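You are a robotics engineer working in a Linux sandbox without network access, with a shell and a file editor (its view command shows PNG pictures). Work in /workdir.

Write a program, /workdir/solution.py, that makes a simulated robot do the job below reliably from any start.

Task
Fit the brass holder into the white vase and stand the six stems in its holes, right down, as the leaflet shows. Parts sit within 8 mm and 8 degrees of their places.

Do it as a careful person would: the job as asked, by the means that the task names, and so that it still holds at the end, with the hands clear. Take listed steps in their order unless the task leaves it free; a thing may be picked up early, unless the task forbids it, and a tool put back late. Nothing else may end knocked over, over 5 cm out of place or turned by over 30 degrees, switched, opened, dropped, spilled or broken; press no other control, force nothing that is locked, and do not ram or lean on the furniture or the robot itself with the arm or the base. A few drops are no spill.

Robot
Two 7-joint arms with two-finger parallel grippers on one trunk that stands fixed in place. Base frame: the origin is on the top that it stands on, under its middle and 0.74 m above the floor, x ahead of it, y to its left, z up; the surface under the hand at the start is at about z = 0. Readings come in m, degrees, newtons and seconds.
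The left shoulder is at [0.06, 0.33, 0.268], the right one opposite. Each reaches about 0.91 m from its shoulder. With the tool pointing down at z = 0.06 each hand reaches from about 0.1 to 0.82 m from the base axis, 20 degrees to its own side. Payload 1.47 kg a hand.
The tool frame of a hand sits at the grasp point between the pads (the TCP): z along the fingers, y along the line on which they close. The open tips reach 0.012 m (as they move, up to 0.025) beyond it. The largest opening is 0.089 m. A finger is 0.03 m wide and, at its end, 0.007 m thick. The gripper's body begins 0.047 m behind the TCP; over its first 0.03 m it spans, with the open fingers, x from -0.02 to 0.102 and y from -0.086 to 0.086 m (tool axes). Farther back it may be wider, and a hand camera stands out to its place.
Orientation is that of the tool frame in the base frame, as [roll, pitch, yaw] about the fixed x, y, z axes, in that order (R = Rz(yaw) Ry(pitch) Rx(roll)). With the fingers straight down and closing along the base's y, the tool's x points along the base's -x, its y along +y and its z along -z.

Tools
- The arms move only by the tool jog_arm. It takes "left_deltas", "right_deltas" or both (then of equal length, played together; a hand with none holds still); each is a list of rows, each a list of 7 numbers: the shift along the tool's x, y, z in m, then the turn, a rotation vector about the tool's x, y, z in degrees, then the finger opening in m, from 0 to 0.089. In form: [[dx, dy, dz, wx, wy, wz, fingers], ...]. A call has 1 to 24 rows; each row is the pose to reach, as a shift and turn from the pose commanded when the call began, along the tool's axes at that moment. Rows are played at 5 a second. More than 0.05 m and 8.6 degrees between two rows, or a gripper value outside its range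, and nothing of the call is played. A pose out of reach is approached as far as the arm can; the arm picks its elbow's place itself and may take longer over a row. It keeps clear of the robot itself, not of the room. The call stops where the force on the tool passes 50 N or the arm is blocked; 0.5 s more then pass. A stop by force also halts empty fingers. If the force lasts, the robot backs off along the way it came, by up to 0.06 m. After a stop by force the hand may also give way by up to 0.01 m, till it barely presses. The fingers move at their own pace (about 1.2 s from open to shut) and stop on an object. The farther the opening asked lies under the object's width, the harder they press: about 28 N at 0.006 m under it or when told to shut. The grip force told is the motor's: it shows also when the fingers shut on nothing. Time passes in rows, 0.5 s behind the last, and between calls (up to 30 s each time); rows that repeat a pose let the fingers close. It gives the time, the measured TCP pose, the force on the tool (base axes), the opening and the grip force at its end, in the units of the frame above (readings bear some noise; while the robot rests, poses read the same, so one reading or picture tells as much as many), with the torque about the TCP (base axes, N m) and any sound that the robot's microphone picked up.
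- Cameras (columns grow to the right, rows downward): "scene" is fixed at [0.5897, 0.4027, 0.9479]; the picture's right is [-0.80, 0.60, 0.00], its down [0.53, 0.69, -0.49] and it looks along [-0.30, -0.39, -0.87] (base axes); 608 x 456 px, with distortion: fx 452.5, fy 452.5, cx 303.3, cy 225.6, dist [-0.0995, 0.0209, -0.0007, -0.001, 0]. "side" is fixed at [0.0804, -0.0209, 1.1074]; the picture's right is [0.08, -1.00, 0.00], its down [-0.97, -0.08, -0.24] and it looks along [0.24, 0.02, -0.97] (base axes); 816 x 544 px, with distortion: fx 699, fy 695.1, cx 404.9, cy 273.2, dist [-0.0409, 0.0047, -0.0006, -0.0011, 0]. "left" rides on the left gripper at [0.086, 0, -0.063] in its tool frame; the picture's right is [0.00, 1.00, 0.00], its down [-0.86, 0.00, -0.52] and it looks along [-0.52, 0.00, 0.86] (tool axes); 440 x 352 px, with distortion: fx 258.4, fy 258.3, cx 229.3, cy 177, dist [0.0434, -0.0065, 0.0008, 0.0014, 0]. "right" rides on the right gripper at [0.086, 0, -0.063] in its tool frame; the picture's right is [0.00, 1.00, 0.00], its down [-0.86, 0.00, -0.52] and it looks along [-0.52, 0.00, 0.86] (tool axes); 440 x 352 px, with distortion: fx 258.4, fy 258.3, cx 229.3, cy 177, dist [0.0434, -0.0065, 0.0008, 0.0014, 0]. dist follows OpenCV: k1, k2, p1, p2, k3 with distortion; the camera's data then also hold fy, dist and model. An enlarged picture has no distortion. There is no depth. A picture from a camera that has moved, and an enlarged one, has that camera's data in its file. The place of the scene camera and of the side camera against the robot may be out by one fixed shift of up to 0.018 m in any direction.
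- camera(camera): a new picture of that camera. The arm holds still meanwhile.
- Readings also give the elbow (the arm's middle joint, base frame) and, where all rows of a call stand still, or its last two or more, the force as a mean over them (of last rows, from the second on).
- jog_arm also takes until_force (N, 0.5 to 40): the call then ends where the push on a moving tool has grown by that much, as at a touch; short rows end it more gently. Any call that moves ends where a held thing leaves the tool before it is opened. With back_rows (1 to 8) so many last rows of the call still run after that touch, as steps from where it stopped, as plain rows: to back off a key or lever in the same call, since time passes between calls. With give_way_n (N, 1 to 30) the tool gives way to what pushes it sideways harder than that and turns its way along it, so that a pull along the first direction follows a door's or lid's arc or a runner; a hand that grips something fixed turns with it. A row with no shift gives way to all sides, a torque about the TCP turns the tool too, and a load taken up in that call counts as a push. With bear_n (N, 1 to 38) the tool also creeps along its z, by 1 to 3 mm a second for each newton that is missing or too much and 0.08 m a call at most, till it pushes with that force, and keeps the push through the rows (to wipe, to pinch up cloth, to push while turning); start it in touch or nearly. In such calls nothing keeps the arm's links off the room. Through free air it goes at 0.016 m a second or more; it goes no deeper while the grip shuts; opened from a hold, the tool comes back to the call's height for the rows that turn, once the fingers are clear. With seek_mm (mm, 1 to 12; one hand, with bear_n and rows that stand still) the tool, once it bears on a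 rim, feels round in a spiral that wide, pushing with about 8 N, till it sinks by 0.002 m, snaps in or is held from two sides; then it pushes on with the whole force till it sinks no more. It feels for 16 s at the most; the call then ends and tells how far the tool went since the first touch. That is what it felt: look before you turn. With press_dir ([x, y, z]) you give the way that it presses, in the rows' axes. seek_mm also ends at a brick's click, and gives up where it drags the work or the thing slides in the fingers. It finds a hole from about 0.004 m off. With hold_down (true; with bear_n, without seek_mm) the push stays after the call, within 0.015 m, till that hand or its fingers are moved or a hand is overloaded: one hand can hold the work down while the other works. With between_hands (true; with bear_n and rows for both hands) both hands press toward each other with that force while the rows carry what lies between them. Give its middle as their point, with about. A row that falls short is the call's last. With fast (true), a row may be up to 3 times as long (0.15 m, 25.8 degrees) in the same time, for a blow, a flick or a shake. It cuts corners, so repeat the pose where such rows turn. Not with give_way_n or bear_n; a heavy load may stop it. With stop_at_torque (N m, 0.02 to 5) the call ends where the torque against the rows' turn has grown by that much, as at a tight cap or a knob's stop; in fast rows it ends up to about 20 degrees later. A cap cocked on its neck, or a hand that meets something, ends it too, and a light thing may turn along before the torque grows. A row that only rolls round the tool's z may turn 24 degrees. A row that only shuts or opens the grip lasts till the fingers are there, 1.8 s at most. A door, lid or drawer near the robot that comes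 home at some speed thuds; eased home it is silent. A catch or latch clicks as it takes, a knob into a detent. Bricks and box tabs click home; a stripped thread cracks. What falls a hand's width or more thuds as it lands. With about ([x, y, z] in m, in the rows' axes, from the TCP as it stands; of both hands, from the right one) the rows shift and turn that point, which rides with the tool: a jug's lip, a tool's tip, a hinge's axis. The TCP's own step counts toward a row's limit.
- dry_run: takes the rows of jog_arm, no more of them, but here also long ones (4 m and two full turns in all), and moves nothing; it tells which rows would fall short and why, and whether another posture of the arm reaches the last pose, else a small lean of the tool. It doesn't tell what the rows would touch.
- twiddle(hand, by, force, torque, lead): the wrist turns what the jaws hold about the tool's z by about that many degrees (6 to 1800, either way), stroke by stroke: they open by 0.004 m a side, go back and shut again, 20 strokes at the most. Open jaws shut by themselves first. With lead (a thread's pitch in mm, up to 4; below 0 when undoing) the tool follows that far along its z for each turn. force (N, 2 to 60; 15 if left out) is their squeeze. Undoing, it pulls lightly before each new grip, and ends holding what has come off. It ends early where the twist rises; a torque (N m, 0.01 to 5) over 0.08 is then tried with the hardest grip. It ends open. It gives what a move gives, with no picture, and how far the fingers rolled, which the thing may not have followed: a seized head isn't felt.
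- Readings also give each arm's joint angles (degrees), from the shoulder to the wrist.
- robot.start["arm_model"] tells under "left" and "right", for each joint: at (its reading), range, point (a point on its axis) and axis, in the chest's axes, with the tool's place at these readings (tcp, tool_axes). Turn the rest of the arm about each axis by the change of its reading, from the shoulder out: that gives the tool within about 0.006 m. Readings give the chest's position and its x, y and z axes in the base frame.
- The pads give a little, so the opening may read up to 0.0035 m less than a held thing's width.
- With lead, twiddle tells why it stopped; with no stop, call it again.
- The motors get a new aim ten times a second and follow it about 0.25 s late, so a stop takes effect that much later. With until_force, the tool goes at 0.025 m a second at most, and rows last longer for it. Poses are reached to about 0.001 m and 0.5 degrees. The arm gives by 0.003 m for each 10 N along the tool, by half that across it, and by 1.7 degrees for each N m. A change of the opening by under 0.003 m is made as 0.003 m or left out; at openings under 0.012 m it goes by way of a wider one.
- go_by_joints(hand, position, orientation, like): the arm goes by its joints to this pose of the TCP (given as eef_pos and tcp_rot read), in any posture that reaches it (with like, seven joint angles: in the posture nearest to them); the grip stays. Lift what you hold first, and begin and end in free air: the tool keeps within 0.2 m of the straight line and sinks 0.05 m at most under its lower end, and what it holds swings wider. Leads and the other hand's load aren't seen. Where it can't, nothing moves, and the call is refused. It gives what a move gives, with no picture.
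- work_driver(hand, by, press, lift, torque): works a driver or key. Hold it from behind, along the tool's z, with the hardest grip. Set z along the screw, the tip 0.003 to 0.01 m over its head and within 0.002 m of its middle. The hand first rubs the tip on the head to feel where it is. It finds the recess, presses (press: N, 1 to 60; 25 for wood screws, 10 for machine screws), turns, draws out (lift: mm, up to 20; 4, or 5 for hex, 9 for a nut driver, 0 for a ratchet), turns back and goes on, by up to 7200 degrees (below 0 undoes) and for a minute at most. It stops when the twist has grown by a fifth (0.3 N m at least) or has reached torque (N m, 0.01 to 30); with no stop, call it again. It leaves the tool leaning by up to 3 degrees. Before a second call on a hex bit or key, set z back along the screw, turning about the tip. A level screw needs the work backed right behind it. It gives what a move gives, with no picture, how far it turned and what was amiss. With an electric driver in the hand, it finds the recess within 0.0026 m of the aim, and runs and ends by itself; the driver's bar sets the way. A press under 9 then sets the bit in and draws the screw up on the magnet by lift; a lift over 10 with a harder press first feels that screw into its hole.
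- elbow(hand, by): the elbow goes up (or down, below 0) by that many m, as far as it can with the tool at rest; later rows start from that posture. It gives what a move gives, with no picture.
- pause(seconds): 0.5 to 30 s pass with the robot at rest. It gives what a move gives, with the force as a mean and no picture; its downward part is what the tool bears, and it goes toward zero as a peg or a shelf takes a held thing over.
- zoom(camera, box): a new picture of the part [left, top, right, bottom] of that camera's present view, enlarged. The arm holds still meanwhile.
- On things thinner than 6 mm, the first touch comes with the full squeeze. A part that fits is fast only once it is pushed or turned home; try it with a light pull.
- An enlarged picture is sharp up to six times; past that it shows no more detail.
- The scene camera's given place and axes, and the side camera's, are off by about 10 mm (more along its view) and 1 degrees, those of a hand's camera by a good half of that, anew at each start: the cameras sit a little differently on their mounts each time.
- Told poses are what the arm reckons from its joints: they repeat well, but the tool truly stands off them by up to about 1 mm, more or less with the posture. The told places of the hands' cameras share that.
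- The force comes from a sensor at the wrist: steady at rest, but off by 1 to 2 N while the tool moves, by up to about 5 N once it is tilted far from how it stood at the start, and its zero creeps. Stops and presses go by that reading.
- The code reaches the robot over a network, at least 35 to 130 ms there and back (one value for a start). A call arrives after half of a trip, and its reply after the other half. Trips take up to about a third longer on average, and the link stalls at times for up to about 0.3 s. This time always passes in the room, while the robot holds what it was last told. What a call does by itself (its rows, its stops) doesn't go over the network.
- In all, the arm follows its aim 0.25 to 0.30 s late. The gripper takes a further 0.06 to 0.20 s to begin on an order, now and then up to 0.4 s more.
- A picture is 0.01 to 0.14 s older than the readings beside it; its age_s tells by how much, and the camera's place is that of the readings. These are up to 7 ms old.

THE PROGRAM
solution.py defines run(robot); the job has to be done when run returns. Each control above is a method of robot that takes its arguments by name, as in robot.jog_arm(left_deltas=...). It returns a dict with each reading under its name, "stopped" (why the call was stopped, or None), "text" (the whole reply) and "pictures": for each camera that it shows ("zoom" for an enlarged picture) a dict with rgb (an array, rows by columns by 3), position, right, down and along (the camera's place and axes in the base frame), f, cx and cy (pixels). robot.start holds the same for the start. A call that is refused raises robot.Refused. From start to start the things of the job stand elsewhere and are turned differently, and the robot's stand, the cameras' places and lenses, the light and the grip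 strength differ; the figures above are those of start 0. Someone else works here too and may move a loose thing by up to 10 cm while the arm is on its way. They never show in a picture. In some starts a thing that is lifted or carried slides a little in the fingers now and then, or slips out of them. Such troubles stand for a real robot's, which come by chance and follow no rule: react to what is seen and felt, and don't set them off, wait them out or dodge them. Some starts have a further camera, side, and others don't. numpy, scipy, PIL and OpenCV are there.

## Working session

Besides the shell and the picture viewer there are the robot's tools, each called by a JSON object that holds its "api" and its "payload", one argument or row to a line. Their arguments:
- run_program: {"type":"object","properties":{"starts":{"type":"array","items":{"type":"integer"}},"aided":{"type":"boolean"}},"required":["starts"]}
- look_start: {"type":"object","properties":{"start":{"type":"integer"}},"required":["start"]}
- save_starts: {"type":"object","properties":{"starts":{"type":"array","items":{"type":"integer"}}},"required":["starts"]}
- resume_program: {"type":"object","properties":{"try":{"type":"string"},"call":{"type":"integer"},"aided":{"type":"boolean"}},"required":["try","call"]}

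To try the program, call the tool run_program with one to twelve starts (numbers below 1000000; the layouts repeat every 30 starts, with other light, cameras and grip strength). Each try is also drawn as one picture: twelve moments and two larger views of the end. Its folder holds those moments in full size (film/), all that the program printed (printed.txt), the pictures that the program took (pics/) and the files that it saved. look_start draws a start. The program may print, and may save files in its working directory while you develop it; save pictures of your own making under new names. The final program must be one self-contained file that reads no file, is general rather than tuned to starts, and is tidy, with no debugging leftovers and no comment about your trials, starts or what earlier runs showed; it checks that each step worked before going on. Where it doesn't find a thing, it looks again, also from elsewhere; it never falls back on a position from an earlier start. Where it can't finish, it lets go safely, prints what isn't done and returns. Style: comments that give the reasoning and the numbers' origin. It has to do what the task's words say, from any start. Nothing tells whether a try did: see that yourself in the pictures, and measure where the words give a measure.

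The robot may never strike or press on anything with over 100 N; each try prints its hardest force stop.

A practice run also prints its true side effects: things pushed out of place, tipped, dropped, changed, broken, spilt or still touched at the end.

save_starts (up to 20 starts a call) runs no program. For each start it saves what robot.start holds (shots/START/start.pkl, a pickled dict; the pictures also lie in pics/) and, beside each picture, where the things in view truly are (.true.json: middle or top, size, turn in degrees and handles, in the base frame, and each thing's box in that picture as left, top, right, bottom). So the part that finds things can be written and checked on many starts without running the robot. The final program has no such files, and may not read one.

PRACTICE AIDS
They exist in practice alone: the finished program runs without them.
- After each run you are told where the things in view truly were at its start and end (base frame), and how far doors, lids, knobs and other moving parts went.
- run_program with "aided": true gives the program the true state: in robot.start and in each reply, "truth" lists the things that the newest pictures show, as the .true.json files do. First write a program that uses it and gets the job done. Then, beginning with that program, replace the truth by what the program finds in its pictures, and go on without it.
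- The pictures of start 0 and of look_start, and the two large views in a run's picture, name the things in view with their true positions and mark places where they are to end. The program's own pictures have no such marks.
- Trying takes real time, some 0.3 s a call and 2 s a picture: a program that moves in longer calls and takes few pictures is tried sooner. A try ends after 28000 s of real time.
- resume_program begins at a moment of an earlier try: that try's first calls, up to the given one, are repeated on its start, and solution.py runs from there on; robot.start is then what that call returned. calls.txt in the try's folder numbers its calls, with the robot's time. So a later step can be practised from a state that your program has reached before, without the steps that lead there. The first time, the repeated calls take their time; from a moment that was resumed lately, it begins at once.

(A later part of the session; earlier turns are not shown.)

{"api": "run_program", "payload": {
  "starts": [223,221,205,206,207,208,209,210,211,212,213,214]
}}

```text
start 223: the program ran to its end; ended at 275 s after 209 calls; force stops 0; side effects: none; picture: runs/042_start223/film.png
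truly, at the start (base frame, m): white vase middle [0.37, -0.182, 0.043], turned 33.0 degrees; brass stem holder middle [0.309, -0.544, 0.032], turned -12.0 degrees; yellow drumstick flower middle [0.291, 0.252, 0.036], turned -81.0 degrees; long eucalyptus sprig middle [0.333, 0.192, 0.036], turned -81.0 degrees; short eucalyptus sprig middle [0.313, 0.108, 0.036], turned -81.0 degrees; yellow drumstick flower middle [0.323, 0.044, 0.036], turned -81.0 degrees; long eucalyptus sprig middle [0.364, -0.343, 0.036], turned -90.0 degrees; short eucalyptus sprig middle [0.332, -0.428, 0.036], turned -90.0 degrees; vase parts board middle [0.339, 0.158, 0.02], turned -81.0 degrees; vase fittings board middle [0.365, -0.443, 0.02], turned -90.0 degrees; vase leaflet middle [0.642, -0.147, 0.133], turned -88.0 degrees
truly, at the end (base frame, m): white vase middle [0.37, -0.183, 0.043], turned 34.0 degrees; brass stem holder middle [0.37, -0.183, 0.076], turned 34.0 degrees; yellow drumstick flower middle [0.319, -0.218, 0.156], turned -145.0 degrees; long eucalyptus sprig middle [0.346, -0.199, 0.193], turned -118.0 degrees; short eucalyptus sprig middle [0.29, -0.237, 0.147], turned 50.0 degrees; yellow drumstick flower middle [0.42, -0.149, 0.156], turned -158.0 degrees; long eucalyptus sprig middle [0.394, -0.17, 0.193], turned 22.0 degrees; short eucalyptus sprig middle [0.45, -0.131, 0.147], turned 0.0 degrees; vase fittings board middle [0.365, -0.443, 0.02], turned -90.0 degrees
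Trouble: the holder is not between the fingers.
The holder is in the vase and the six stems stand in it.

start 221: the program ran to its end; ended at 283 s after 201 calls; force stops 0; side effects: none; picture: runs/042_start221/film.png
truly, at the start (base frame, m): white vase middle [0.304, -0.024, 0.043], turned -165.0 degrees; brass stem holder middle [0.359, -0.524, 0.032], turned 74.0 degrees; yellow drumstick flower middle [0.294, 0.32, 0.036], turned -81.0 degrees; long eucalyptus sprig middle [0.336, 0.261, 0.036], turned -81.0 degrees; short eucalyptus sprig middle [0.317, 0.177, 0.036], turned -81.0 degrees; yellow drumstick flower middle [0.327, 0.113, 0.036], turned -81.0 degrees; long eucalyptus sprig middle [0.328, -0.286, 0.036], turned -87.0 degrees; short eucalyptus sprig middle [0.301, -0.373, 0.036], turned -87.0 degrees; vase parts board middle [0.342, 0.227, 0.02], turned -81.0 degrees; vase leaflet middle [0.64, -0.051, 0.133], turned -92.0 degrees; vase fittings board middle [0.334, -0.386, 0.02], turned -87.0 degrees
truly, at the end (base frame, m): white vase middle [0.306, -0.022, 0.043], turned -165.0 degrees; brass stem holder middle [0.306, -0.022, 0.076], turned 15.0 degrees; yellow drumstick flower middle [0.365, -0.005, 0.156], turned -177.0 degrees; long eucalyptus sprig middle [0.333, -0.016, 0.193], turned 148.0 degrees; short eucalyptus sprig middle [0.213, -0.047, 0.147], turned -166.0 degrees; yellow drumstick flower middle [0.247, -0.037, 0.156], turned 13.0 degrees; long eucalyptus sprig middle [0.28, -0.031, 0.193], turned 32.0 degrees; short eucalyptus sprig middle [0.399, 0.002, 0.147], turned 1.0 degrees; vase fittings board middle [0.334, -0.386, 0.02], turned -87.0 degrees
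The holder is in the vase and the six stems stand in it.

start 205: the program ran to its end; ended at 303 s after 220 calls; force stops 0; side effects: none; picture: runs/042_start205/film.png
truly, at the start (base frame, m): white vase middle [0.306, -0.096, 0.043], turned -55.0 degrees; brass stem holder middle [0.279, -0.482, 0.032], turned -176.0 degrees; yellow drumstick flower middle [0.255, 0.387, 0.036], turned -81.0 degrees; long eucalyptus sprig middle [0.297, 0.328, 0.036], turned -81.0 degrees; short eucalyptus sprig middle [0.278, 0.244, 0.036], turned -81.0 degrees; yellow drumstick flower middle [0.289, 0.18, 0.036], turned -81.0 degrees; long eucalyptus sprig middle [0.287, -0.247, 0.036], turned -87.0 degrees; short eucalyptus sprig middle [0.259, -0.334, 0.036], turned -87.0 degrees; vase parts board middle [0.303, 0.294, 0.02], turned -81.0 degrees; vase leaflet middle [0.597, -0.028, 0.133], turned -90.0 degrees; vase fittings board middle [0.293, -0.347, 0.02], turned -87.0 degrees
truly, at the end (base frame, m): white vase middle [0.306, -0.096, 0.043], turned -55.0 degrees; brass stem holder middle [0.306, -0.095, 0.076], turned -55.0 degrees; yellow drumstick flower middle [0.341, -0.145, 0.156], turned 112.0 degrees; long eucalyptus sprig middle [0.29, -0.072, 0.193], turned 136.0 degrees; short eucalyptus sprig middle [0.251, -0.016, 0.147], turned 106.0 degrees; yellow drumstick flower middle [0.271, -0.045, 0.156], turned 110.0 degrees; long eucalyptus sprig middle [0.322, -0.118, 0.193], turned 147.0 degrees; short eucalyptus sprig middle [0.361, -0.174, 0.147], turned -19.0 degrees; vase fittings board middle [0.293, -0.347, 0.02], turned -87.0 degrees
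Trouble: what the right hand held has slipped out.
The holder is in the vase and the six stems stand in it.

start 206: the program ran to its end; ended at 261 s after 193 calls; force stops 0; side effects: none; picture: runs/042_start206/film.png
truly, at the start (base frame, m): white vase middle [0.332, -0.153, 0.043], turned -71.0 degrees; brass stem holder middle [0.374, -0.532, 0.032], turned -32.0 degrees; yellow drumstick flower middle [0.263, 0.308, 0.036], turned -75.0 degrees; long eucalyptus sprig middle [0.31, 0.253, 0.036], turned -75.0 degrees; short eucalyptus sprig middle [0.299, 0.168, 0.036], turned -75.0 degrees; yellow drumstick flower middle [0.316, 0.105, 0.036], turned -75.0 degrees; long eucalyptus sprig middle [0.362, -0.307, 0.036], turned -96.0 degrees; short eucalyptus sprig middle [0.322, -0.388, 0.036], turned -96.0 degrees; vase parts board middle [0.32, 0.219, 0.02], turned -75.0 degrees; vase leaflet middle [0.643, -0.077, 0.133], turned -88.0 degrees
truly, at the end (base frame, m): white vase middle [0.333, -0.153, 0.043], turned -71.0 degrees; brass stem holder middle [0.333, -0.154, 0.076], turned 109.0 degrees; yellow drumstick flower middle [0.313, -0.096, 0.156], turned 104.0 degrees; long eucalyptus sprig middle [0.325, -0.127, 0.193], turned 121.0 degrees; short eucalyptus sprig middle [0.302, -0.063, 0.147], turned 109.0 degrees; yellow drumstick flower middle [0.353, -0.211, 0.156], turned 92.0 degrees; long eucalyptus sprig middle [0.34, -0.181, 0.193], turned 109.0 degrees; short eucalyptus sprig middle [0.364, -0.244, 0.147], turned 110.0 degrees; vase fittings board middle [0.353, -0.406, 0.02], turned -96.0 degrees
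The holder is in the vase and the six stems stand in it.

start 207: the program ran to its end; ended at 305 s after 217 calls; force stops 0; side effects: none; picture: runs/042_start207/film.png
truly, at the start (base frame, m): white vase middle [0.424, -0.095, 0.043], turned -30.0 degrees; brass stem holder middle [0.386, -0.479, 0.031], turned -63.0 degrees; yellow drumstick flower middle [0.327, 0.364, 0.036], turned -99.0 degrees; long eucalyptus sprig middle [0.348, 0.295, 0.036], turned -99.0 degrees; short eucalyptus sprig middle [0.303, 0.221, 0.036], turned -99.0 degrees; yellow drumstick flower middle [0.293, 0.157, 0.036], turned -99.0 degrees; long eucalyptus sprig middle [0.38, -0.237, 0.036], turned -90.0 degrees; short eucalyptus sprig middle [0.348, -0.322, 0.036], turned -90.0 degrees; vase leaflet middle [0.643, -0.06, 0.133], turned -90.0 degrees; vase parts board middle [0.343, 0.26, 0.02], turned -99.0 degrees; vase fittings board middle [0.381, -0.337, 0.02], turned -90.0 degrees
truly, at the end (base frame, m): white vase middle [0.422, -0.096, 0.043], turned -30.0 degrees; brass stem holder middle [0.423, -0.096, 0.076], turned -30.0 degrees; yellow drumstick flower middle [0.371, -0.064, 0.156], turned 166.0 degrees; long eucalyptus sprig middle [0.447, -0.11, 0.193], turned 151.0 degrees; short eucalyptus sprig middle [0.34, -0.047, 0.147], turned 131.0 degrees; yellow drumstick flower middle [0.475, -0.127, 0.156], turned 4.0 degrees; long eucalyptus sprig middle [0.4, -0.081, 0.193], turned 164.0 degrees; short eucalyptus sprig middle [0.506, -0.144, 0.147], turned -30.0 degrees; vase fittings board middle [0.381, -0.337, 0.02], turned -90.0 degrees
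Trouble: the holder is not between the fingers.
The holder is in the vase and the six stems stand in it.

start 208: the program ran to its end; ended at 434 s after 280 calls; force stops 0; side effects: none; picture: runs/042_start208/film.png
truly, at the start (base frame, m): white vase middle [0.326, -0.107, 0.043], turned 156.0 degrees; brass stem holder middle [0.306, -0.469, 0.032], turned -43.0 degrees; yellow drumstick flower middle [0.258, 0.328, 0.036], turned -73.0 degrees; long eucalyptus sprig middle [0.308, 0.275, 0.036], turned -73.0 degrees; short eucalyptus sprig middle [0.301, 0.189, 0.036], turned -73.0 degrees; yellow drumstick flower middle [0.321, 0.127, 0.036], turned -73.0 degrees; long eucalyptus sprig middle [0.321, -0.26, 0.036], turned -80.0 degrees; short eucalyptus sprig middle [0.304, -0.349, 0.036], turned -80.0 degrees; vase parts board middle [0.319, 0.242, 0.02], turned -73.0 degrees; vase fittings board middle [0.339, -0.358, 0.02], turned -80.0 degrees; vase leaflet middle [0.63, -0.035, 0.133], turned -91.0 degrees
truly, at the end (base frame, m): white vase middle [0.325, -0.107, 0.043], turned 156.0 degrees; brass stem holder middle [0.325, -0.107, 0.076], turned 156.0 degrees; yellow drumstick flower middle [0.269, -0.083, 0.156], turned 148.0 degrees; long eucalyptus sprig middle [0.3, -0.097, 0.193], turned -161.0 degrees; short eucalyptus sprig middle [0.413, -0.146, 0.147], turned 153.0 degrees; yellow drumstick flower middle [0.381, -0.133, 0.156], turned 156.0 degrees; long eucalyptus sprig middle [0.352, -0.114, 0.193], turned 166.0 degrees; short eucalyptus sprig middle [0.238, -0.067, 0.147], turned 137.0 degrees; vase fittings board middle [0.339, -0.358, 0.02], turned -80.0 degrees
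Trouble: what the right hand held has slipped out.
Trouble: the holder had fallen on its side.
Trouble: the holder is not between the fingers.
The holder is in the vase and the six stems stand in it.

start 209: the program ran to its end; ended at 250 s after 191 calls; force stops 0; side effects: none; picture: runs/042_start209/film.png
truly, at the start (base frame, m): white vase middle [0.426, -0.17, 0.043], turned -148.0 degrees; brass stem holder middle [0.387, -0.472, 0.032], turned 168.0 degrees; yellow drumstick flower middle [0.242, 0.29, 0.036], turned -69.0 degrees; long eucalyptus sprig middle [0.296, 0.241, 0.036], turned -69.0 degrees; short eucalyptus sprig middle [0.295, 0.154, 0.036], turned -69.0 degrees; yellow drumstick flower middle [0.318, 0.094, 0.036], turned -69.0 degrees; long eucalyptus sprig middle [0.315, -0.303, 0.036], turned -91.0 degrees; short eucalyptus sprig middle [0.281, -0.387, 0.036], turned -91.0 degrees; vase parts board middle [0.309, 0.208, 0.02], turned -69.0 degrees; vase leaflet middle [0.631, -0.164, 0.133], turned -90.0 degrees; vase fittings board middle [0.314, -0.403, 0.02], turned -91.0 degrees
truly, at the end (base frame, m): white vase middle [0.426, -0.17, 0.043], turned -148.0 degrees; brass stem holder middle [0.426, -0.171, 0.076], turned -148.0 degrees; yellow drumstick flower middle [0.374, -0.203, 0.156], turned -156.0 degrees; long eucalyptus sprig middle [0.403, -0.186, 0.193], turned -117.0 degrees; short eucalyptus sprig middle [0.345, -0.222, 0.147], turned -144.0 degrees; yellow drumstick flower middle [0.478, -0.139, 0.156], turned 170.0 degrees; long eucalyptus sprig middle [0.451, -0.158, 0.193], turned 21.0 degrees; short eucalyptus sprig middle [0.507, -0.119, 0.147], turned -165.0 degrees;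 vase fittings board middle [0.314, -0.403, 0.02], turned -91.0 degrees
The holder is in the vase and the six stems stand in it.

start 210: the program ran to its end; ended at 298 s after 220 calls; force stops 0; side effects: none; picture: runs/042_start210/film.png
truly, at the start (base frame, m): white vase middle [0.432, -0.086, 0.043], turned 66.0 degrees; brass stem holder middle [0.31, -0.479, 0.032], turned 71.0 degrees; yellow drumstick flower middle [0.274, 0.37, 0.036], turned -84.0 degrees; long eucalyptus sprig middle [0.313, 0.309, 0.036], turned -84.0 degrees; short eucalyptus sprig middle [0.289, 0.226, 0.036], turned -84.0 degrees; yellow drumstick flower middle [0.297, 0.161, 0.036], turned -84.0 degrees; long eucalyptus sprig middle [0.354, -0.264, 0.036], turned -90.0 degrees; short eucalyptus sprig middle [0.322, -0.349, 0.036], turned -90.0 degrees; vase parts board middle [0.317, 0.274, 0.02], turned -84.0 degrees; vase leaflet middle [0.636, 0.029, 0.133], turned -86.0 degrees; vase fittings board middle [0.355, -0.364, 0.02], turned -90.0 degrees
truly, at the end (base frame, m): white vase middle [0.431, -0.085, 0.043], turned 66.0 degrees; brass stem holder middle [0.432, -0.085, 0.076], turned 66.0 degrees; yellow drumstick flower middle [0.406, -0.14, 0.156], turned -126.0 degrees; long eucalyptus sprig middle [0.416, -0.108, 0.193], turned -101.0 degrees; short eucalyptus sprig middle [0.471, 0.003, 0.147], turned -150.0 degrees; yellow drumstick flower middle [0.46, -0.03, 0.156], turned -165.0 degrees; long eucalyptus sprig middle [0.444, -0.06, 0.193], turned 46.0 degrees; short eucalyptus sprig middle [0.394, -0.173, 0.147], turned 55.0 degrees; vase fittings board middle [0.355, -0.364, 0.02], turned -90.0 degrees
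Trouble: what the right hand held has slipped out.
The holder is in the vase and the six stems stand in it.

start 211: the program ran to its end; ended at 254 s after 190 calls; force stops 0; side effects: none; picture: runs/042_start211/film.png
truly, at the start (base frame, m): white vase middle [0.436, -0.191, 0.043], turned -1.0 degrees; brass stem holder middle [0.333, -0.547, 0.032], turned 30.0 degrees; yellow drumstick flower middle [0.283, 0.337, 0.036], turned -77.0 degrees; long eucalyptus sprig middle [0.329, 0.28, 0.036], turned -77.0 degrees; short eucalyptus sprig middle [0.315, 0.195, 0.036], turned -77.0 degrees; yellow drumstick flower middle [0.33, 0.132, 0.036], turned -77.0 degrees; long eucalyptus sprig middle [0.358, -0.319, 0.036], turned -97.0 degrees; short eucalyptus sprig middle [0.315, -0.399, 0.036], turned -97.0 degrees; vase parts board middle [0.337, 0.246, 0.02], turned -77.0 degrees; vase fittings board middle [0.346, -0.418, 0.02], turned -97.0 degrees; vase leaflet middle [0.644, -0.128, 0.133], turned -90.0 degrees
truly, at the end (base frame, m): white vase middle [0.437, -0.19, 0.043], turned -1.0 degrees; brass stem holder middle [0.437, -0.19, 0.076], turned -1.0 degrees; yellow drumstick flower middle [0.498, -0.19, 0.156], turned 177.0 degrees; long eucalyptus sprig middle [0.464, -0.19, 0.193], turned 160.0 degrees; short eucalyptus sprig middle [0.341, -0.19, 0.147], turned -166.0 degrees; yellow drumstick flower middle [0.376, -0.189, 0.157], turned -134.0 degrees; long eucalyptus sprig middle [0.409, -0.189, 0.193], turned 14.0 degrees; short eucalyptus sprig middle [0.533, -0.191, 0.147], turned -16.0 degrees; vase fittings board middle [0.346, -0.418, 0.02], turned -97.0 degrees
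The holder is in the vase and the six stems stand in it.

start 212: the program ran to its end; ended at 296 s after 205 calls; force stops 0; side effects: none; picture: runs/042_start212/film.png
truly, at the start (base frame, m): white vase middle [0.425, -0.174, 0.043], turned 172.0 degrees; brass stem holder middle [0.305, -0.555, 0.031], turned 130.0 degrees; yellow drumstick flower middle [0.288, 0.278, 0.036], turned -80.0 degrees; long eucalyptus sprig middle [0.331, 0.22, 0.036], turned -80.0 degrees; short eucalyptus sprig middle [0.313, 0.135, 0.036], turned -80.0 degrees; yellow drumstick flower middle [0.325, 0.071, 0.036], turned -80.0 degrees; long eucalyptus sprig middle [0.347, -0.314, 0.036], turned -91.0 degrees; short eucalyptus sprig middle [0.313, -0.398, 0.036], turned -91.0 degrees; vase parts board middle [0.337, 0.185, 0.02], turned -80.0 degrees; vase leaflet middle [0.645, -0.139, 0.133], turned -90.0 degrees; vase fittings board middle [0.345, -0.414, 0.02], turned -91.0 degrees
truly, at the end (base frame, m): white vase middle [0.424, -0.174, 0.043], turned 172.0 degrees; brass stem holder middle [0.424, -0.174, 0.076], turned 172.0 degrees; yellow drumstick flower middle [0.485, -0.181, 0.156], turned 168.0 degrees; long eucalyptus sprig middle [0.452, -0.176, 0.193], turned 175.0 degrees; short eucalyptus sprig middle [0.329, -0.161, 0.147], turned 175.0 degrees; yellow drumstick flower middle [0.364, -0.163, 0.156], turned 175.0 degrees; long eucalyptus sprig middle [0.396, -0.175, 0.193], turned 157.0 degrees; short eucalyptus sprig middle [0.52, -0.186, 0.147], turned -5.0 degrees; vase fittings board middle [0.345, -0.414, 0.02], turned -91.0 degrees
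The holder is in the vase and the six stems stand in it.

start 213: the program ran to its end; ended at 247 s after 191 calls; force stops 0; side effects: none; picture: runs/042_start213/film.png
truly, at the start (base frame, m): white vase middle [0.375, -0.073, 0.043], turned -41.0 degrees; brass stem holder middle [0.346, -0.469, 0.032], turned 151.0 degrees; yellow drumstick flower middle [0.281, 0.344, 0.036], turned -85.0 degrees; long eucalyptus sprig middle [0.319, 0.282, 0.036], turned -85.0 degrees; short eucalyptus sprig middle [0.293, 0.199, 0.036], turned -85.0 degrees; yellow drumstick flower middle [0.299, 0.134, 0.036], turned -85.0 degrees; long eucalyptus sprig middle [0.345, -0.292, 0.036], turned -100.0 degrees; short eucalyptus sprig middle [0.298, -0.37, 0.036], turned -100.0 degrees; vase leaflet middle [0.634, -0.105, 0.133], turned -94.0 degrees; vase fittings board middle [0.328, -0.391, 0.02], turned -100.0 degrees; vase parts board middle [0.322, 0.247, 0.02], turned -85.0 degrees
truly, at the end (base frame, m): white vase middle [0.374, -0.073, 0.043], turned -41.0 degrees; brass stem holder middle [0.374, -0.073, 0.076], turned 139.0 degrees; yellow drumstick flower middle [0.327, -0.034, 0.156], turned 145.0 degrees; long eucalyptus sprig middle [0.352, -0.056, 0.193], turned 128.0 degrees; short eucalyptus sprig middle [0.301, -0.01, 0.147], turned 124.0 degrees; yellow drumstick flower middle [0.42, -0.112, 0.156], turned 138.0 degrees; long eucalyptus sprig middle [0.395, -0.091, 0.193], turned 4.0 degrees; short eucalyptus sprig middle [0.447, -0.135, 0.147], turned -39.0 degrees; vase fittings board middle [0.328, -0.391, 0.02], turned -100.0 degrees
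The holder is in the vase and the six stems stand in it.

start 214: the program ran to its end; ended at 292 s after 213 calls; force stops 0; side effects: none; picture: runs/042_start214/film.png
truly, at the start (base frame, m): white vase middle [0.349, -0.07, 0.043], turned 128.0 degrees; brass stem holder middle [0.322, -0.521, 0.032], turned 13.0 degrees; yellow drumstick flower middle [0.296, 0.328, 0.036], turned -87.0 degrees; long eucalyptus sprig middle [0.331, 0.265, 0.036], turned -87.0 degrees; short eucalyptus sprig middle [0.303, 0.184, 0.036], turned -87.0 degrees; yellow drumstick flower middle [0.307, 0.119, 0.036], turned -87.0 degrees; long eucalyptus sprig middle [0.319, -0.336, 0.036], turned -77.0 degrees; short eucalyptus sprig middle [0.307, -0.427, 0.036], turned -77.0 degrees; vase parts board middle [0.333, 0.23, 0.02], turned -87.0 degrees; vase leaflet middle [0.631, -0.061, 0.133], turned -90.0 degrees; vase fittings board middle [0.343, -0.434, 0.02], turned -77.0 degrees
truly, at the end (base frame, m): white vase middle [0.348, -0.07, 0.043], turned 128.0 degrees; brass stem holder middle [0.348, -0.071, 0.076], turned 127.0 degrees; yellow drumstick flower middle [0.31, -0.022, 0.156], turned 136.0 degrees; long eucalyptus sprig middle [0.331, -0.049, 0.193], turned -86.0 degrees; short eucalyptus sprig middle [0.29, 0.006, 0.147], turned 108.0 degrees; yellow drumstick flower middle [0.386, -0.118, 0.156], turned 114.0 degrees; long eucalyptus sprig middle [0.363, -0.094, 0.193], turned 74.0 degrees; short eucalyptus sprig middle [0.407, -0.146, 0.147], turned -35.0 degrees; vase fittings board middle [0.343, -0.434, 0.02], turned -77.0 degrees
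Trouble: the holder is not between the fingers.
The holder is in the vase and the six stems stand in it.
```

View /workdir/runs/042_start208/film.png

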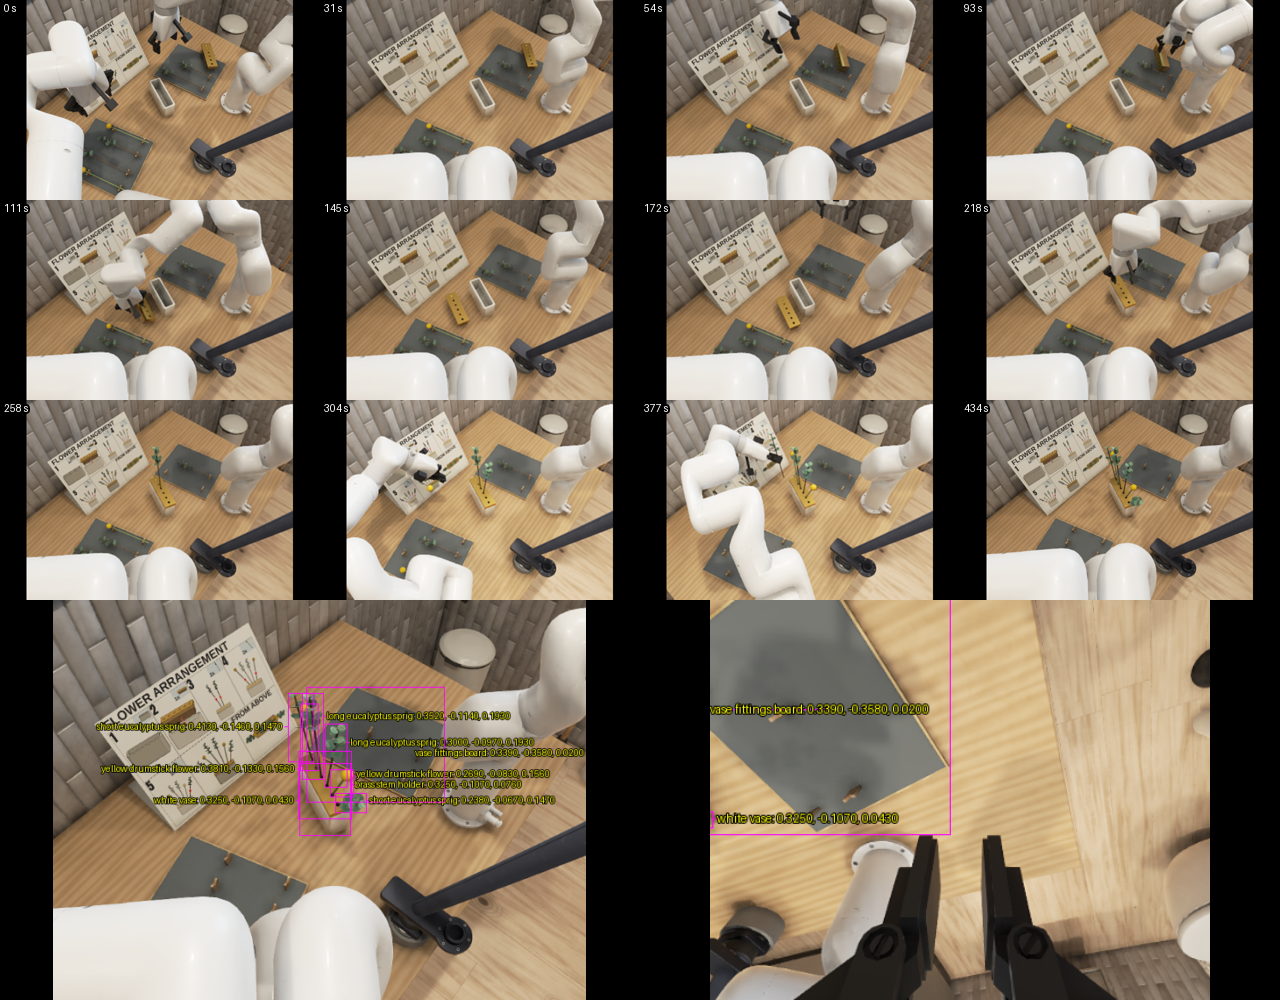

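{"api": "run_program", "payload": {
  "starts": [215,216,217,218,219,220,222,224,225,226,227,228]
}}

```text
start 215: the program ran to its end; ended at 333 s after 233 calls; force stops 0; side effects: none; picture: runs/043_start215/film.png
truly, at the start (base frame, m): white vase middle [0.326, -0.085, 0.043], turned 165.0 degrees; brass stem holder middle [0.317, -0.489, 0.032], turned -22.0 degrees; yellow drumstick flower middle [0.288, 0.353, 0.036], turned -88.0 degrees; long eucalyptus sprig middle [0.322, 0.289, 0.036], turned -88.0 degrees; short eucalyptus sprig middle [0.292, 0.208, 0.036], turned -88.0 degrees; yellow drumstick flower middle [0.294, 0.143, 0.036], turned -88.0 degrees; long eucalyptus sprig middle [0.34, -0.28, 0.036], turned -87.0 degrees; short eucalyptus sprig middle [0.312, -0.366, 0.036], turned -87.0 degrees; vase parts board middle [0.324, 0.254, 0.02], turned -88.0 degrees; vase leaflet middle [0.596, 0.008, 0.133], turned -90.0 degrees; vase fittings board middle [0.346, -0.38, 0.02], turned -87.0 degrees
truly, at the end (base frame, m): white vase middle [0.325, -0.086, 0.043], turned 165.0 degrees; brass stem holder middle [0.325, -0.087, 0.076], turned -15.0 degrees; yellow drumstick flower middle [0.384, -0.102, 0.156], turned 163.0 degrees; long eucalyptus sprig middle [0.352, -0.095, 0.193], turned 130.0 degrees; short eucalyptus sprig middle [0.418, -0.111, 0.147], turned 148.0 degrees; yellow drumstick flower middle [0.266, -0.072, 0.156], turned 150.0 degrees; long eucalyptus sprig middle [0.298, -0.08, 0.193], turned 166.0 degrees; short eucalyptus sprig middle [0.232, -0.063, 0.147], turned 142.0 degrees; vase fittings board middle [0.346, -0.38, 0.02], turned -87.0 degrees
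Trouble: what the right hand held has slipped out.
The holder is in the vase and the six stems stand in it.

start 216: the program ran to its end; ended at 243 s after 185 calls; force stops 0; side effects: none; picture: runs/043_start216/film.png
truly, at the start (base frame, m): white vase middle [0.356, -0.166, 0.043], turned -28.0 degrees; brass stem holder middle [0.302, -0.531, 0.032], turned 154.0 degrees; yellow drumstick flower middle [0.346, 0.343, 0.036], turned -92.0 degrees; long eucalyptus sprig middle [0.377, 0.277, 0.036], turned -92.0 degrees; short eucalyptus sprig middle [0.342, 0.198, 0.036], turned -92.0 degrees; yellow drumstick flower middle [0.34, 0.133, 0.036], turned -92.0 degrees; long eucalyptus sprig middle [0.331, -0.326, 0.036], turned -84.0 degrees; short eucalyptus sprig middle [0.308, -0.414, 0.036], turned -84.0 degrees; vase leaflet middle [0.631, -0.167, 0.133], turned -93.0 degrees; vase parts board middle [0.376, 0.242, 0.02], turned -92.0 degrees; vase fittings board middle [0.342, -0.425, 0.02], turned -84.0 degrees
truly, at the end (base frame, m): white vase middle [0.356, -0.167, 0.043], turned -28.0 degrees; brass stem holder middle [0.355, -0.167, 0.076], turned 152.0 degrees; yellow drumstick flower middle [0.301, -0.138, 0.156], turned 160.0 degrees; long eucalyptus sprig middle [0.33, -0.155, 0.193], turned 151.0 degrees; short eucalyptus sprig middle [0.272, -0.119, 0.147], turned 161.0 degrees; yellow drumstick flower middle [0.409, -0.195, 0.156], turned 161.0 degrees; long eucalyptus sprig middle [0.38, -0.179, 0.193], turned -3.0 degrees; short eucalyptus sprig middle [0.439, -0.212, 0.147], turned -36.0 degrees; vase fittings board middle [0.342, -0.425, 0.02], turned -84.0 degrees
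The holder is in the vase and the six stems stand in it.

start 217: the program ran to its end; ended at 454 s after 299 calls; force stops 0; side effects: none; picture: runs/043_start217/film.png
truly, at the start (base frame, m): white vase middle [0.312, -0.105, 0.043], turned 86.0 degrees; brass stem holder middle [0.298, -0.526, 0.032], turned -115.0 degrees; yellow drumstick flower middle [0.286, 0.34, 0.036], turned -78.0 degrees; long eucalyptus sprig middle [0.331, 0.284, 0.036], turned -78.0 degrees; short eucalyptus sprig middle [0.316, 0.199, 0.036], turned -78.0 degrees; yellow drumstick flower middle [0.33, 0.135, 0.036], turned -78.0 degrees; long eucalyptus sprig middle [0.366, -0.317, 0.036], turned -106.0 degrees; short eucalyptus sprig middle [0.311, -0.39, 0.036], turned -106.0 degrees; vase parts board middle [0.339, 0.25, 0.02], turned -78.0 degrees; vase leaflet middle [0.651, -0.104, 0.133], turned -90.0 degrees; vase fittings board middle [0.338, -0.414, 0.02], turned -106.0 degrees
truly, at the end (base frame, m): white vase middle [0.311, -0.103, 0.043], turned 86.0 degrees; brass stem holder middle [0.311, -0.103, 0.076], turned -94.0 degrees; yellow drumstick flower middle [0.314, -0.042, 0.156], turned 98.0 degrees; long eucalyptus sprig middle [0.311, -0.076, 0.193], turned 104.0 degrees; short eucalyptus sprig middle [0.316, -0.007, 0.147], turned 102.0 degrees; yellow drumstick flower middle [0.308, -0.164, 0.156], turned 97.0 degrees; long eucalyptus sprig middle [0.305, -0.131, 0.193], turned -102.0 degrees; short eucalyptus sprig middle [0.304, -0.199, 0.147], turned 72.0 degrees; vase fittings board middle [0.338, -0.414, 0.02], turned -106.0 degrees
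Trouble: what the right hand held has slipped out.
Trouble: the long stem's foot is not where it should be in the hand.
The holder is in the vase and the six stems stand in it.

start 218: the program ran to its end; ended at 317 s after 225 calls; force stops 0; side effects: none; picture: runs/043_start218/film.png
truly, at the start (base frame, m): white vase middle [0.429, -0.111, 0.043], turned -161.0 degrees; brass stem holder middle [0.321, -0.478, 0.032], turned 9.0 degrees; yellow drumstick flower middle [0.254, 0.269, 0.036], turned -80.0 degrees; long eucalyptus sprig middle [0.298, 0.211, 0.036], turned -80.0 degrees; short eucalyptus sprig middle [0.28, 0.126, 0.036], turned -80.0 degrees; yellow drumstick flower middle [0.292, 0.062, 0.036], turned -80.0 degrees; long eucalyptus sprig middle [0.333, -0.294, 0.036], turned -81.0 degrees; short eucalyptus sprig middle [0.314, -0.383, 0.036], turned -81.0 degrees; vase leaflet middle [0.646, -0.148, 0.133], turned -88.0 degrees; vase parts board middle [0.304, 0.176, 0.02], turned -80.0 degrees; vase fittings board middle [0.349, -0.393, 0.02], turned -81.0 degrees
truly, at the end (base frame, m): white vase middle [0.43, -0.11, 0.043], turned -161.0 degrees; brass stem holder middle [0.43, -0.111, 0.076], turned 19.0 degrees; yellow drumstick flower middle [0.487, -0.09, 0.156], turned 141.0 degrees; long eucalyptus sprig middle [0.455, -0.1, 0.193], turned 171.0 degrees; short eucalyptus sprig middle [0.521, -0.08, 0.147], turned 164.0 degrees; yellow drumstick flower middle [0.372, -0.129, 0.156], turned -155.0 degrees; long eucalyptus sprig middle [0.403, -0.117, 0.193], turned 6.0 degrees; short eucalyptus sprig middle [0.339, -0.141, 0.147], turned -154.0 degrees; vase fittings board middle [0.349,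 -0.393, 0.02], turned -81.0 degrees
Trouble: the holder is not between the fingers.
The holder is in the vase and the six stems stand in it.

start 219: the program ran to its end; ended at 258 s after 196 calls; force stops 0; side effects: none; picture: runs/043_start219/film.png
truly, at the start (base frame, m): white vase middle [0.448, -0.147, 0.043], turned 58.0 degrees; brass stem holder middle [0.353, -0.563, 0.03], turned -142.0 degrees; yellow drumstick flower middle [0.28, 0.286, 0.036], turned -91.0 degrees; long eucalyptus sprig middle [0.311, 0.22, 0.036], turned -91.0 degrees; short eucalyptus sprig middle [0.277, 0.141, 0.036], turned -91.0 degrees; yellow drumstick flower middle [0.276, 0.076, 0.036], turned -91.0 degrees; long eucalyptus sprig middle [0.317, -0.316, 0.036], turned -86.0 degrees; short eucalyptus sprig middle [0.29, -0.403, 0.036], turned -86.0 degrees; vase parts board middle [0.311, 0.185, 0.02], turned -91.0 degrees; vase leaflet middle [0.637, -0.063, 0.133], turned -91.0 degrees; vase fittings board middle [0.323, -0.416, 0.02], turned -86.0 degrees
truly, at the end (base frame, m): white vase middle [0.449, -0.148, 0.043], turned 58.0 degrees; brass stem holder middle [0.449, -0.149, 0.076], turned 58.0 degrees; yellow drumstick flower middle [0.417, -0.201, 0.156], turned -124.0 degrees; long eucalyptus sprig middle [0.436, -0.173, 0.193], turned -108.0 degrees; short eucalyptus sprig middle [0.398, -0.231, 0.147], turned 65.0 degrees; yellow drumstick flower middle [0.48, -0.097, 0.156], turned -118.0 degrees; long eucalyptus sprig middle [0.461, -0.124, 0.193], turned -135.0 degrees; short eucalyptus sprig middle [0.5, -0.068, 0.147], turned -139.0 degrees; vase fittings board middle [0.323, -0.416, 0.02], turned -86.0 degrees
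The holder is in the vase and the six stems stand in it.

start 220: the program ran to its end; ended at 262 s after 191 calls; force stops 0; side effects: none; picture: runs/043_start220/film.png
truly, at the start (base frame, m): white vase middle [0.354, -0.25, 0.043], turned 166.0 degrees; brass stem holder middle [0.401, -0.572, 0.032], turned -41.0 degrees; yellow drumstick flower middle [0.246, 0.232, 0.036], turned -71.0 degrees; long eucalyptus sprig middle [0.298, 0.181, 0.036], turned -71.0 degrees; short eucalyptus sprig middle [0.293, 0.095, 0.036], turned -71.0 degrees; yellow drumstick flower middle [0.315, 0.033, 0.036], turned -71.0 degrees; long eucalyptus sprig middle [0.365, -0.38, 0.036], turned -103.0 degrees; short eucalyptus sprig middle [0.315, -0.456, 0.036], turned -103.0 degrees; vase parts board middle [0.31, 0.148, 0.02], turned -71.0 degrees; vase fittings board middle [0.344, -0.478, 0.02], turned -103.0 degrees; vase leaflet middle [0.64, -0.253, 0.133], turned -91.0 degrees
truly, at the end (base frame, m): white vase middle [0.353, -0.25, 0.043], turned 166.0 degrees; brass stem holder middle [0.353, -0.25, 0.076], turned -14.0 degrees; yellow drumstick flower middle [0.293, -0.235, 0.156], turned -160.0 degrees; long eucalyptus sprig middle [0.379, -0.257, 0.193], turned 166.0 degrees; short eucalyptus sprig middle [0.26, -0.226, 0.147], turned 170.0 degrees; yellow drumstick flower middle [0.412, -0.264, 0.156], turned 171.0 degrees; long eucalyptus sprig middle [0.326, -0.243, 0.193], turned 166.0 degrees; short eucalyptus sprig middle [0.446, -0.273, 0.147], turned -174.0 degrees; vase fittings board middle [0.344, -0.478, 0.02], turned -103.0 degrees
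The holder is in the vase and the six stems stand in it.

start 222: the program ran to its end; ended at 285 s after 206 calls; force stops 0; side effects: none; picture: runs/043_start222/film.png
truly, at the start (base frame, m): white vase middle [0.432, -0.052, 0.043], turned 154.0 degrees; brass stem holder middle [0.316, -0.478, 0.032], turned -74.0 degrees; yellow drumstick flower middle [0.297, 0.317, 0.036], turned -88.0 degrees; long eucalyptus sprig middle [0.331, 0.253, 0.036], turned -88.0 degrees; short eucalyptus sprig middle [0.302, 0.172, 0.036], turned -88.0 degrees; yellow drumstick flower middle [0.305, 0.107, 0.036], turned -88.0 degrees; long eucalyptus sprig middle [0.355, -0.272, 0.036], turned -108.0 degrees; short eucalyptus sprig middle [0.298, -0.343, 0.036], turned -108.0 degrees; vase leaflet middle [0.645, -0.091, 0.133], turned -89.0 degrees; vase parts board middle [0.333, 0.218, 0.02], turned -88.0 degrees; vase fittings board middle [0.325, -0.367, 0.02], turned -108.0 degrees
truly, at the end (base frame, m): white vase middle [0.43, -0.052, 0.043], turned 154.0 degrees; brass stem holder middle [0.43, -0.052, 0.076], turned -26.0 degrees; yellow drumstick flower middle [0.373, -0.028, 0.156], turned 166.0 degrees; long eucalyptus sprig middle [0.405, -0.039, 0.193], turned 157.0 degrees; short eucalyptus sprig middle [0.343, -0.011, 0.147], turned 135.0 degrees; yellow drumstick flower middle [0.484, -0.079, 0.156], turned 156.0 degrees; long eucalyptus sprig middle [0.456, -0.06, 0.193], turned -1.0 degrees; short eucalyptus sprig middle [0.516, -0.094, 0.147], turned -26.0 degrees; vase fittings board middle [0.325, -0.367, 0.02], turned -108.0 degrees
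The holder is in the vase and the six stems stand in it.

start 224: the program ran to its end; ended at 311 s after 229 calls; force stops 0; side effects: none; picture: runs/043_start224/film.png
truly, at the start (base frame, m): white vase middle [0.404, -0.081, 0.043], turned 166.0 degrees; brass stem holder middle [0.294, -0.503, 0.032], turned 175.0 degrees; yellow drumstick flower middle [0.322, 0.343, 0.036], turned -99.0 degrees; long eucalyptus sprig middle [0.344, 0.274, 0.036], turned -99.0 degrees; short eucalyptus sprig middle [0.299, 0.2, 0.036], turned -99.0 degrees; yellow drumstick flower middle [0.29, 0.136, 0.036], turned -99.0 degrees; long eucalyptus sprig middle [0.32, -0.313, 0.036], turned -97.0 degrees; short eucalyptus sprig middle [0.277, -0.393, 0.036], turned -97.0 degrees; vase parts board middle [0.339, 0.239, 0.02], turned -99.0 degrees; vase leaflet middle [0.65, -0.064, 0.133], turned -89.0 degrees; vase fittings board middle [0.308, -0.412, 0.02], turned -97.0 degrees
truly, at the end (base frame, m): white vase middle [0.403, -0.081, 0.043], turned 166.0 degrees; brass stem holder middle [0.404, -0.082, 0.076], turned 166.0 degrees; yellow drumstick flower middle [0.344, -0.068, 0.156], turned 156.0 degrees; long eucalyptus sprig middle [0.43, -0.09, 0.193], turned 173.0 degrees; short eucalyptus sprig middle [0.498, -0.102, 0.147], turned -21.0 degrees; yellow drumstick flower middle [0.463, -0.096, 0.156], turned 165.0 degrees; long eucalyptus sprig middle [0.376, -0.079, 0.193], turned 6.0 degrees; short eucalyptus sprig middle [0.311, -0.058, 0.147], turned 175.0 degrees; vase fittings board middle [0.308, -0.412, 0.02], turned -97.0 degrees
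Trouble: the holder is not between the fingers.
The holder is in the vase and the six stems stand in it.

start 225: the program ran to its end; ended at 270 s after 194 calls; force stops 0; side effects: none; picture: runs/043_start225/film.png
truly, at the start (base frame, m): white vase middle [0.371, -0.099, 0.043], turned -82.0 degrees; brass stem holder middle [0.315, -0.475, 0.032], turned -29.0 degrees; yellow drumstick flower middle [0.308, 0.338, 0.036], turned -86.0 degrees; long eucalyptus sprig middle [0.345, 0.276, 0.036], turned -86.0 degrees; short eucalyptus sprig middle [0.318, 0.193, 0.036], turned -86.0 degrees; yellow drumstick flower middle [0.323, 0.129, 0.036], turned -86.0 degrees; long eucalyptus sprig middle [0.343, -0.293, 0.036], turned -103.0 degrees; short eucalyptus sprig middle [0.292, -0.369, 0.036], turned -103.0 degrees; vase leaflet middle [0.614, -0.167, 0.133], turned -90.0 degrees; vase parts board middle [0.348, 0.241, 0.02], turned -86.0 degrees; vase fittings board middle [0.321, -0.391, 0.02], turned -103.0 degrees
truly, at the end (base frame, m): white vase middle [0.371, -0.099, 0.043], turned -82.0 degrees; brass stem holder middle [0.371, -0.099, 0.076], turned -82.0 degrees; yellow drumstick flower middle [0.361, -0.039, 0.156], turned 110.0 degrees; long eucalyptus sprig middle [0.366, -0.072, 0.193], turned 111.0 degrees; short eucalyptus sprig middle [0.357, -0.004, 0.147], turned 115.0 degrees; yellow drumstick flower middle [0.379, -0.16, 0.156], turned 102.0 degrees; long eucalyptus sprig middle [0.377, -0.126, 0.193], turned 56.0 degrees; short eucalyptus sprig middle [0.385, -0.194, 0.147], turned 111.0 degrees; vase fittings board middle [0.321, -0.391, 0.02], turned -103.0 degrees
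The holder is in the vase and the six stems stand in it.

start 226: the program ran to its end; ended at 289 s after 217 calls; force stops 0; side effects: none; picture: runs/043_start226/film.png
truly, at the start (base frame, m): white vase middle [0.362, -0.097, 0.043], turned -2.0 degrees; brass stem holder middle [0.337, -0.576, 0.03], turned 46.0 degrees; yellow drumstick flower middle [0.306, 0.265, 0.036], turned -81.0 degrees; long eucalyptus sprig middle [0.348, 0.206, 0.036], turned -81.0 degrees; short eucalyptus sprig middle [0.328, 0.122, 0.036], turned -81.0 degrees; yellow drumstick flower middle [0.338, 0.058, 0.036], turned -81.0 degrees; long eucalyptus sprig middle [0.354, -0.323, 0.036], turned -84.0 degrees; short eucalyptus sprig middle [0.331, -0.411, 0.036], turned -84.0 degrees; vase parts board middle [0.354, 0.171, 0.02], turned -81.0 degrees; vase leaflet middle [0.644, -0.084, 0.133], turned -89.0 degrees; vase fittings board middle [0.365, -0.422, 0.02], turned -84.0 degrees
truly, at the end (base frame, m): white vase middle [0.36, -0.098, 0.043], turned -1.0 degrees; brass stem holder middle [0.361, -0.097, 0.076], turned 179.0 degrees; yellow drumstick flower middle [0.3, -0.097, 0.156], turned -176.0 degrees; long eucalyptus sprig middle [0.389, -0.103, 0.193], turned 172.0 degrees; short eucalyptus sprig middle [0.457, -0.099, 0.147], turned 153.0 degrees; yellow drumstick flower middle [0.422, -0.098, 0.156], turned 155.0 degrees; long eucalyptus sprig middle [0.333, -0.098, 0.193], turned -159.0 degrees; short eucalyptus sprig middle [0.265, -0.095, 0.147], turned 169.0 degrees; vase fittings board middle [0.365, -0.422, 0.02], turned -84.0 degrees
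Trouble: the holder is not between the fingers.
The holder is in the vase and the six stems stand in it.

start 227: the program ran to its end; ended at 264 s after 188 calls; force stops 0; side effects: none; picture: runs/043_start227/film.png
truly, at the start (base frame, m): white vase middle [0.348, -0.081, 0.043], turned -19.0 degrees; brass stem holder middle [0.337, -0.507, 0.032], turned 28.0 degrees; yellow drumstick flower middle [0.286, 0.27, 0.036], turned -73.0 degrees; long eucalyptus sprig middle [0.336, 0.217, 0.036], turned -73.0 degrees; short eucalyptus sprig middle [0.328, 0.131, 0.036], turned -73.0 degrees; yellow drumstick flower middle [0.347, 0.069, 0.036], turned -73.0 degrees; long eucalyptus sprig middle [0.364, -0.311, 0.036], turned -91.0 degrees; short eucalyptus sprig middle [0.33, -0.395, 0.036], turned -91.0 degrees; vase leaflet middle [0.649, -0.093, 0.133], turned -90.0 degrees; vase fittings board middle [0.363, -0.411, 0.02], turned -91.0 degrees; vase parts board middle [0.346, 0.184, 0.02], turned -73.0 degrees
truly, at the end (base frame, m): white vase middle [0.349, -0.08, 0.043], turned -19.0 degrees; brass stem holder middle [0.349, -0.08, 0.076], turned -19.0 degrees; yellow drumstick flower middle [0.407, -0.099, 0.156], turned 128.0 degrees; long eucalyptus sprig middle [0.324, -0.07, 0.193], turned 162.0 degrees; short eucalyptus sprig middle [0.44, -0.11, 0.147], turned 163.0 degrees; yellow drumstick flower middle [0.292, -0.06, 0.156], turned 162.0 degrees; long eucalyptus sprig middle [0.375, -0.089, 0.193], turned 0.0 degrees; short eucalyptus sprig middle [0.259, -0.048, 0.147], turned 144.0 degrees; vase fittings board middle [0.363, -0.411, 0.02], turned -91.0 degrees
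The holder is in the vase and the six stems stand in it.

start 228: the program ran to its end; ended at 327 s after 232 calls; force stops 0; side effects: none; picture: runs/043_start228/film.png
truly, at the start (base frame, m): white vase middle [0.339, -0.128, 0.043], turned -115.0 degrees; brass stem holder middle [0.305, -0.54, 0.032], turned 116.0 degrees; yellow drumstick flower middle [0.246, 0.286, 0.036], turned -75.0 degrees; long eucalyptus sprig middle [0.294, 0.231, 0.036], turned -75.0 degrees; short eucalyptus sprig middle [0.282, 0.145, 0.036], turned -75.0 degrees; yellow drumstick flower middle [0.299, 0.082, 0.036], turned -75.0 degrees; long eucalyptus sprig middle [0.334, -0.313, 0.036], turned -80.0 degrees; short eucalyptus sprig middle [0.317, -0.403, 0.036], turned -80.0 degrees; vase parts board middle [0.303, 0.197, 0.02], turned -75.0 degrees; vase leaflet middle [0.643, -0.11, 0.133], turned -90.0 degrees; vase fittings board middle [0.352, -0.412, 0.02], turned -80.0 degrees
truly, at the end (base frame, m): white vase middle [0.338, -0.127, 0.043], turned -116.0 degrees; brass stem holder middle [0.338, -0.127, 0.076], turned 64.0 degrees; yellow drumstick flower middle [0.367, -0.073, 0.156], turned -123.0 degrees; long eucalyptus sprig middle [0.329, -0.154, 0.193], turned -115.0 degrees; short eucalyptus sprig middle [0.38, -0.041, 0.147], turned -131.0 degrees; yellow drumstick flower middle [0.311, -0.182, 0.156], turned 77.0 degrees; long eucalyptus sprig middle [0.351, -0.103, 0.193], turned 72.0 degrees; short eucalyptus sprig middle [0.295, -0.213, 0.147], turned 48.0 degrees; vase fittings board middle [0.352, -0.412, 0.02], turned -80.0 degrees
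Trouble: the vase is not where it was.
The holder is in the vase and the six stems stand in it.
```

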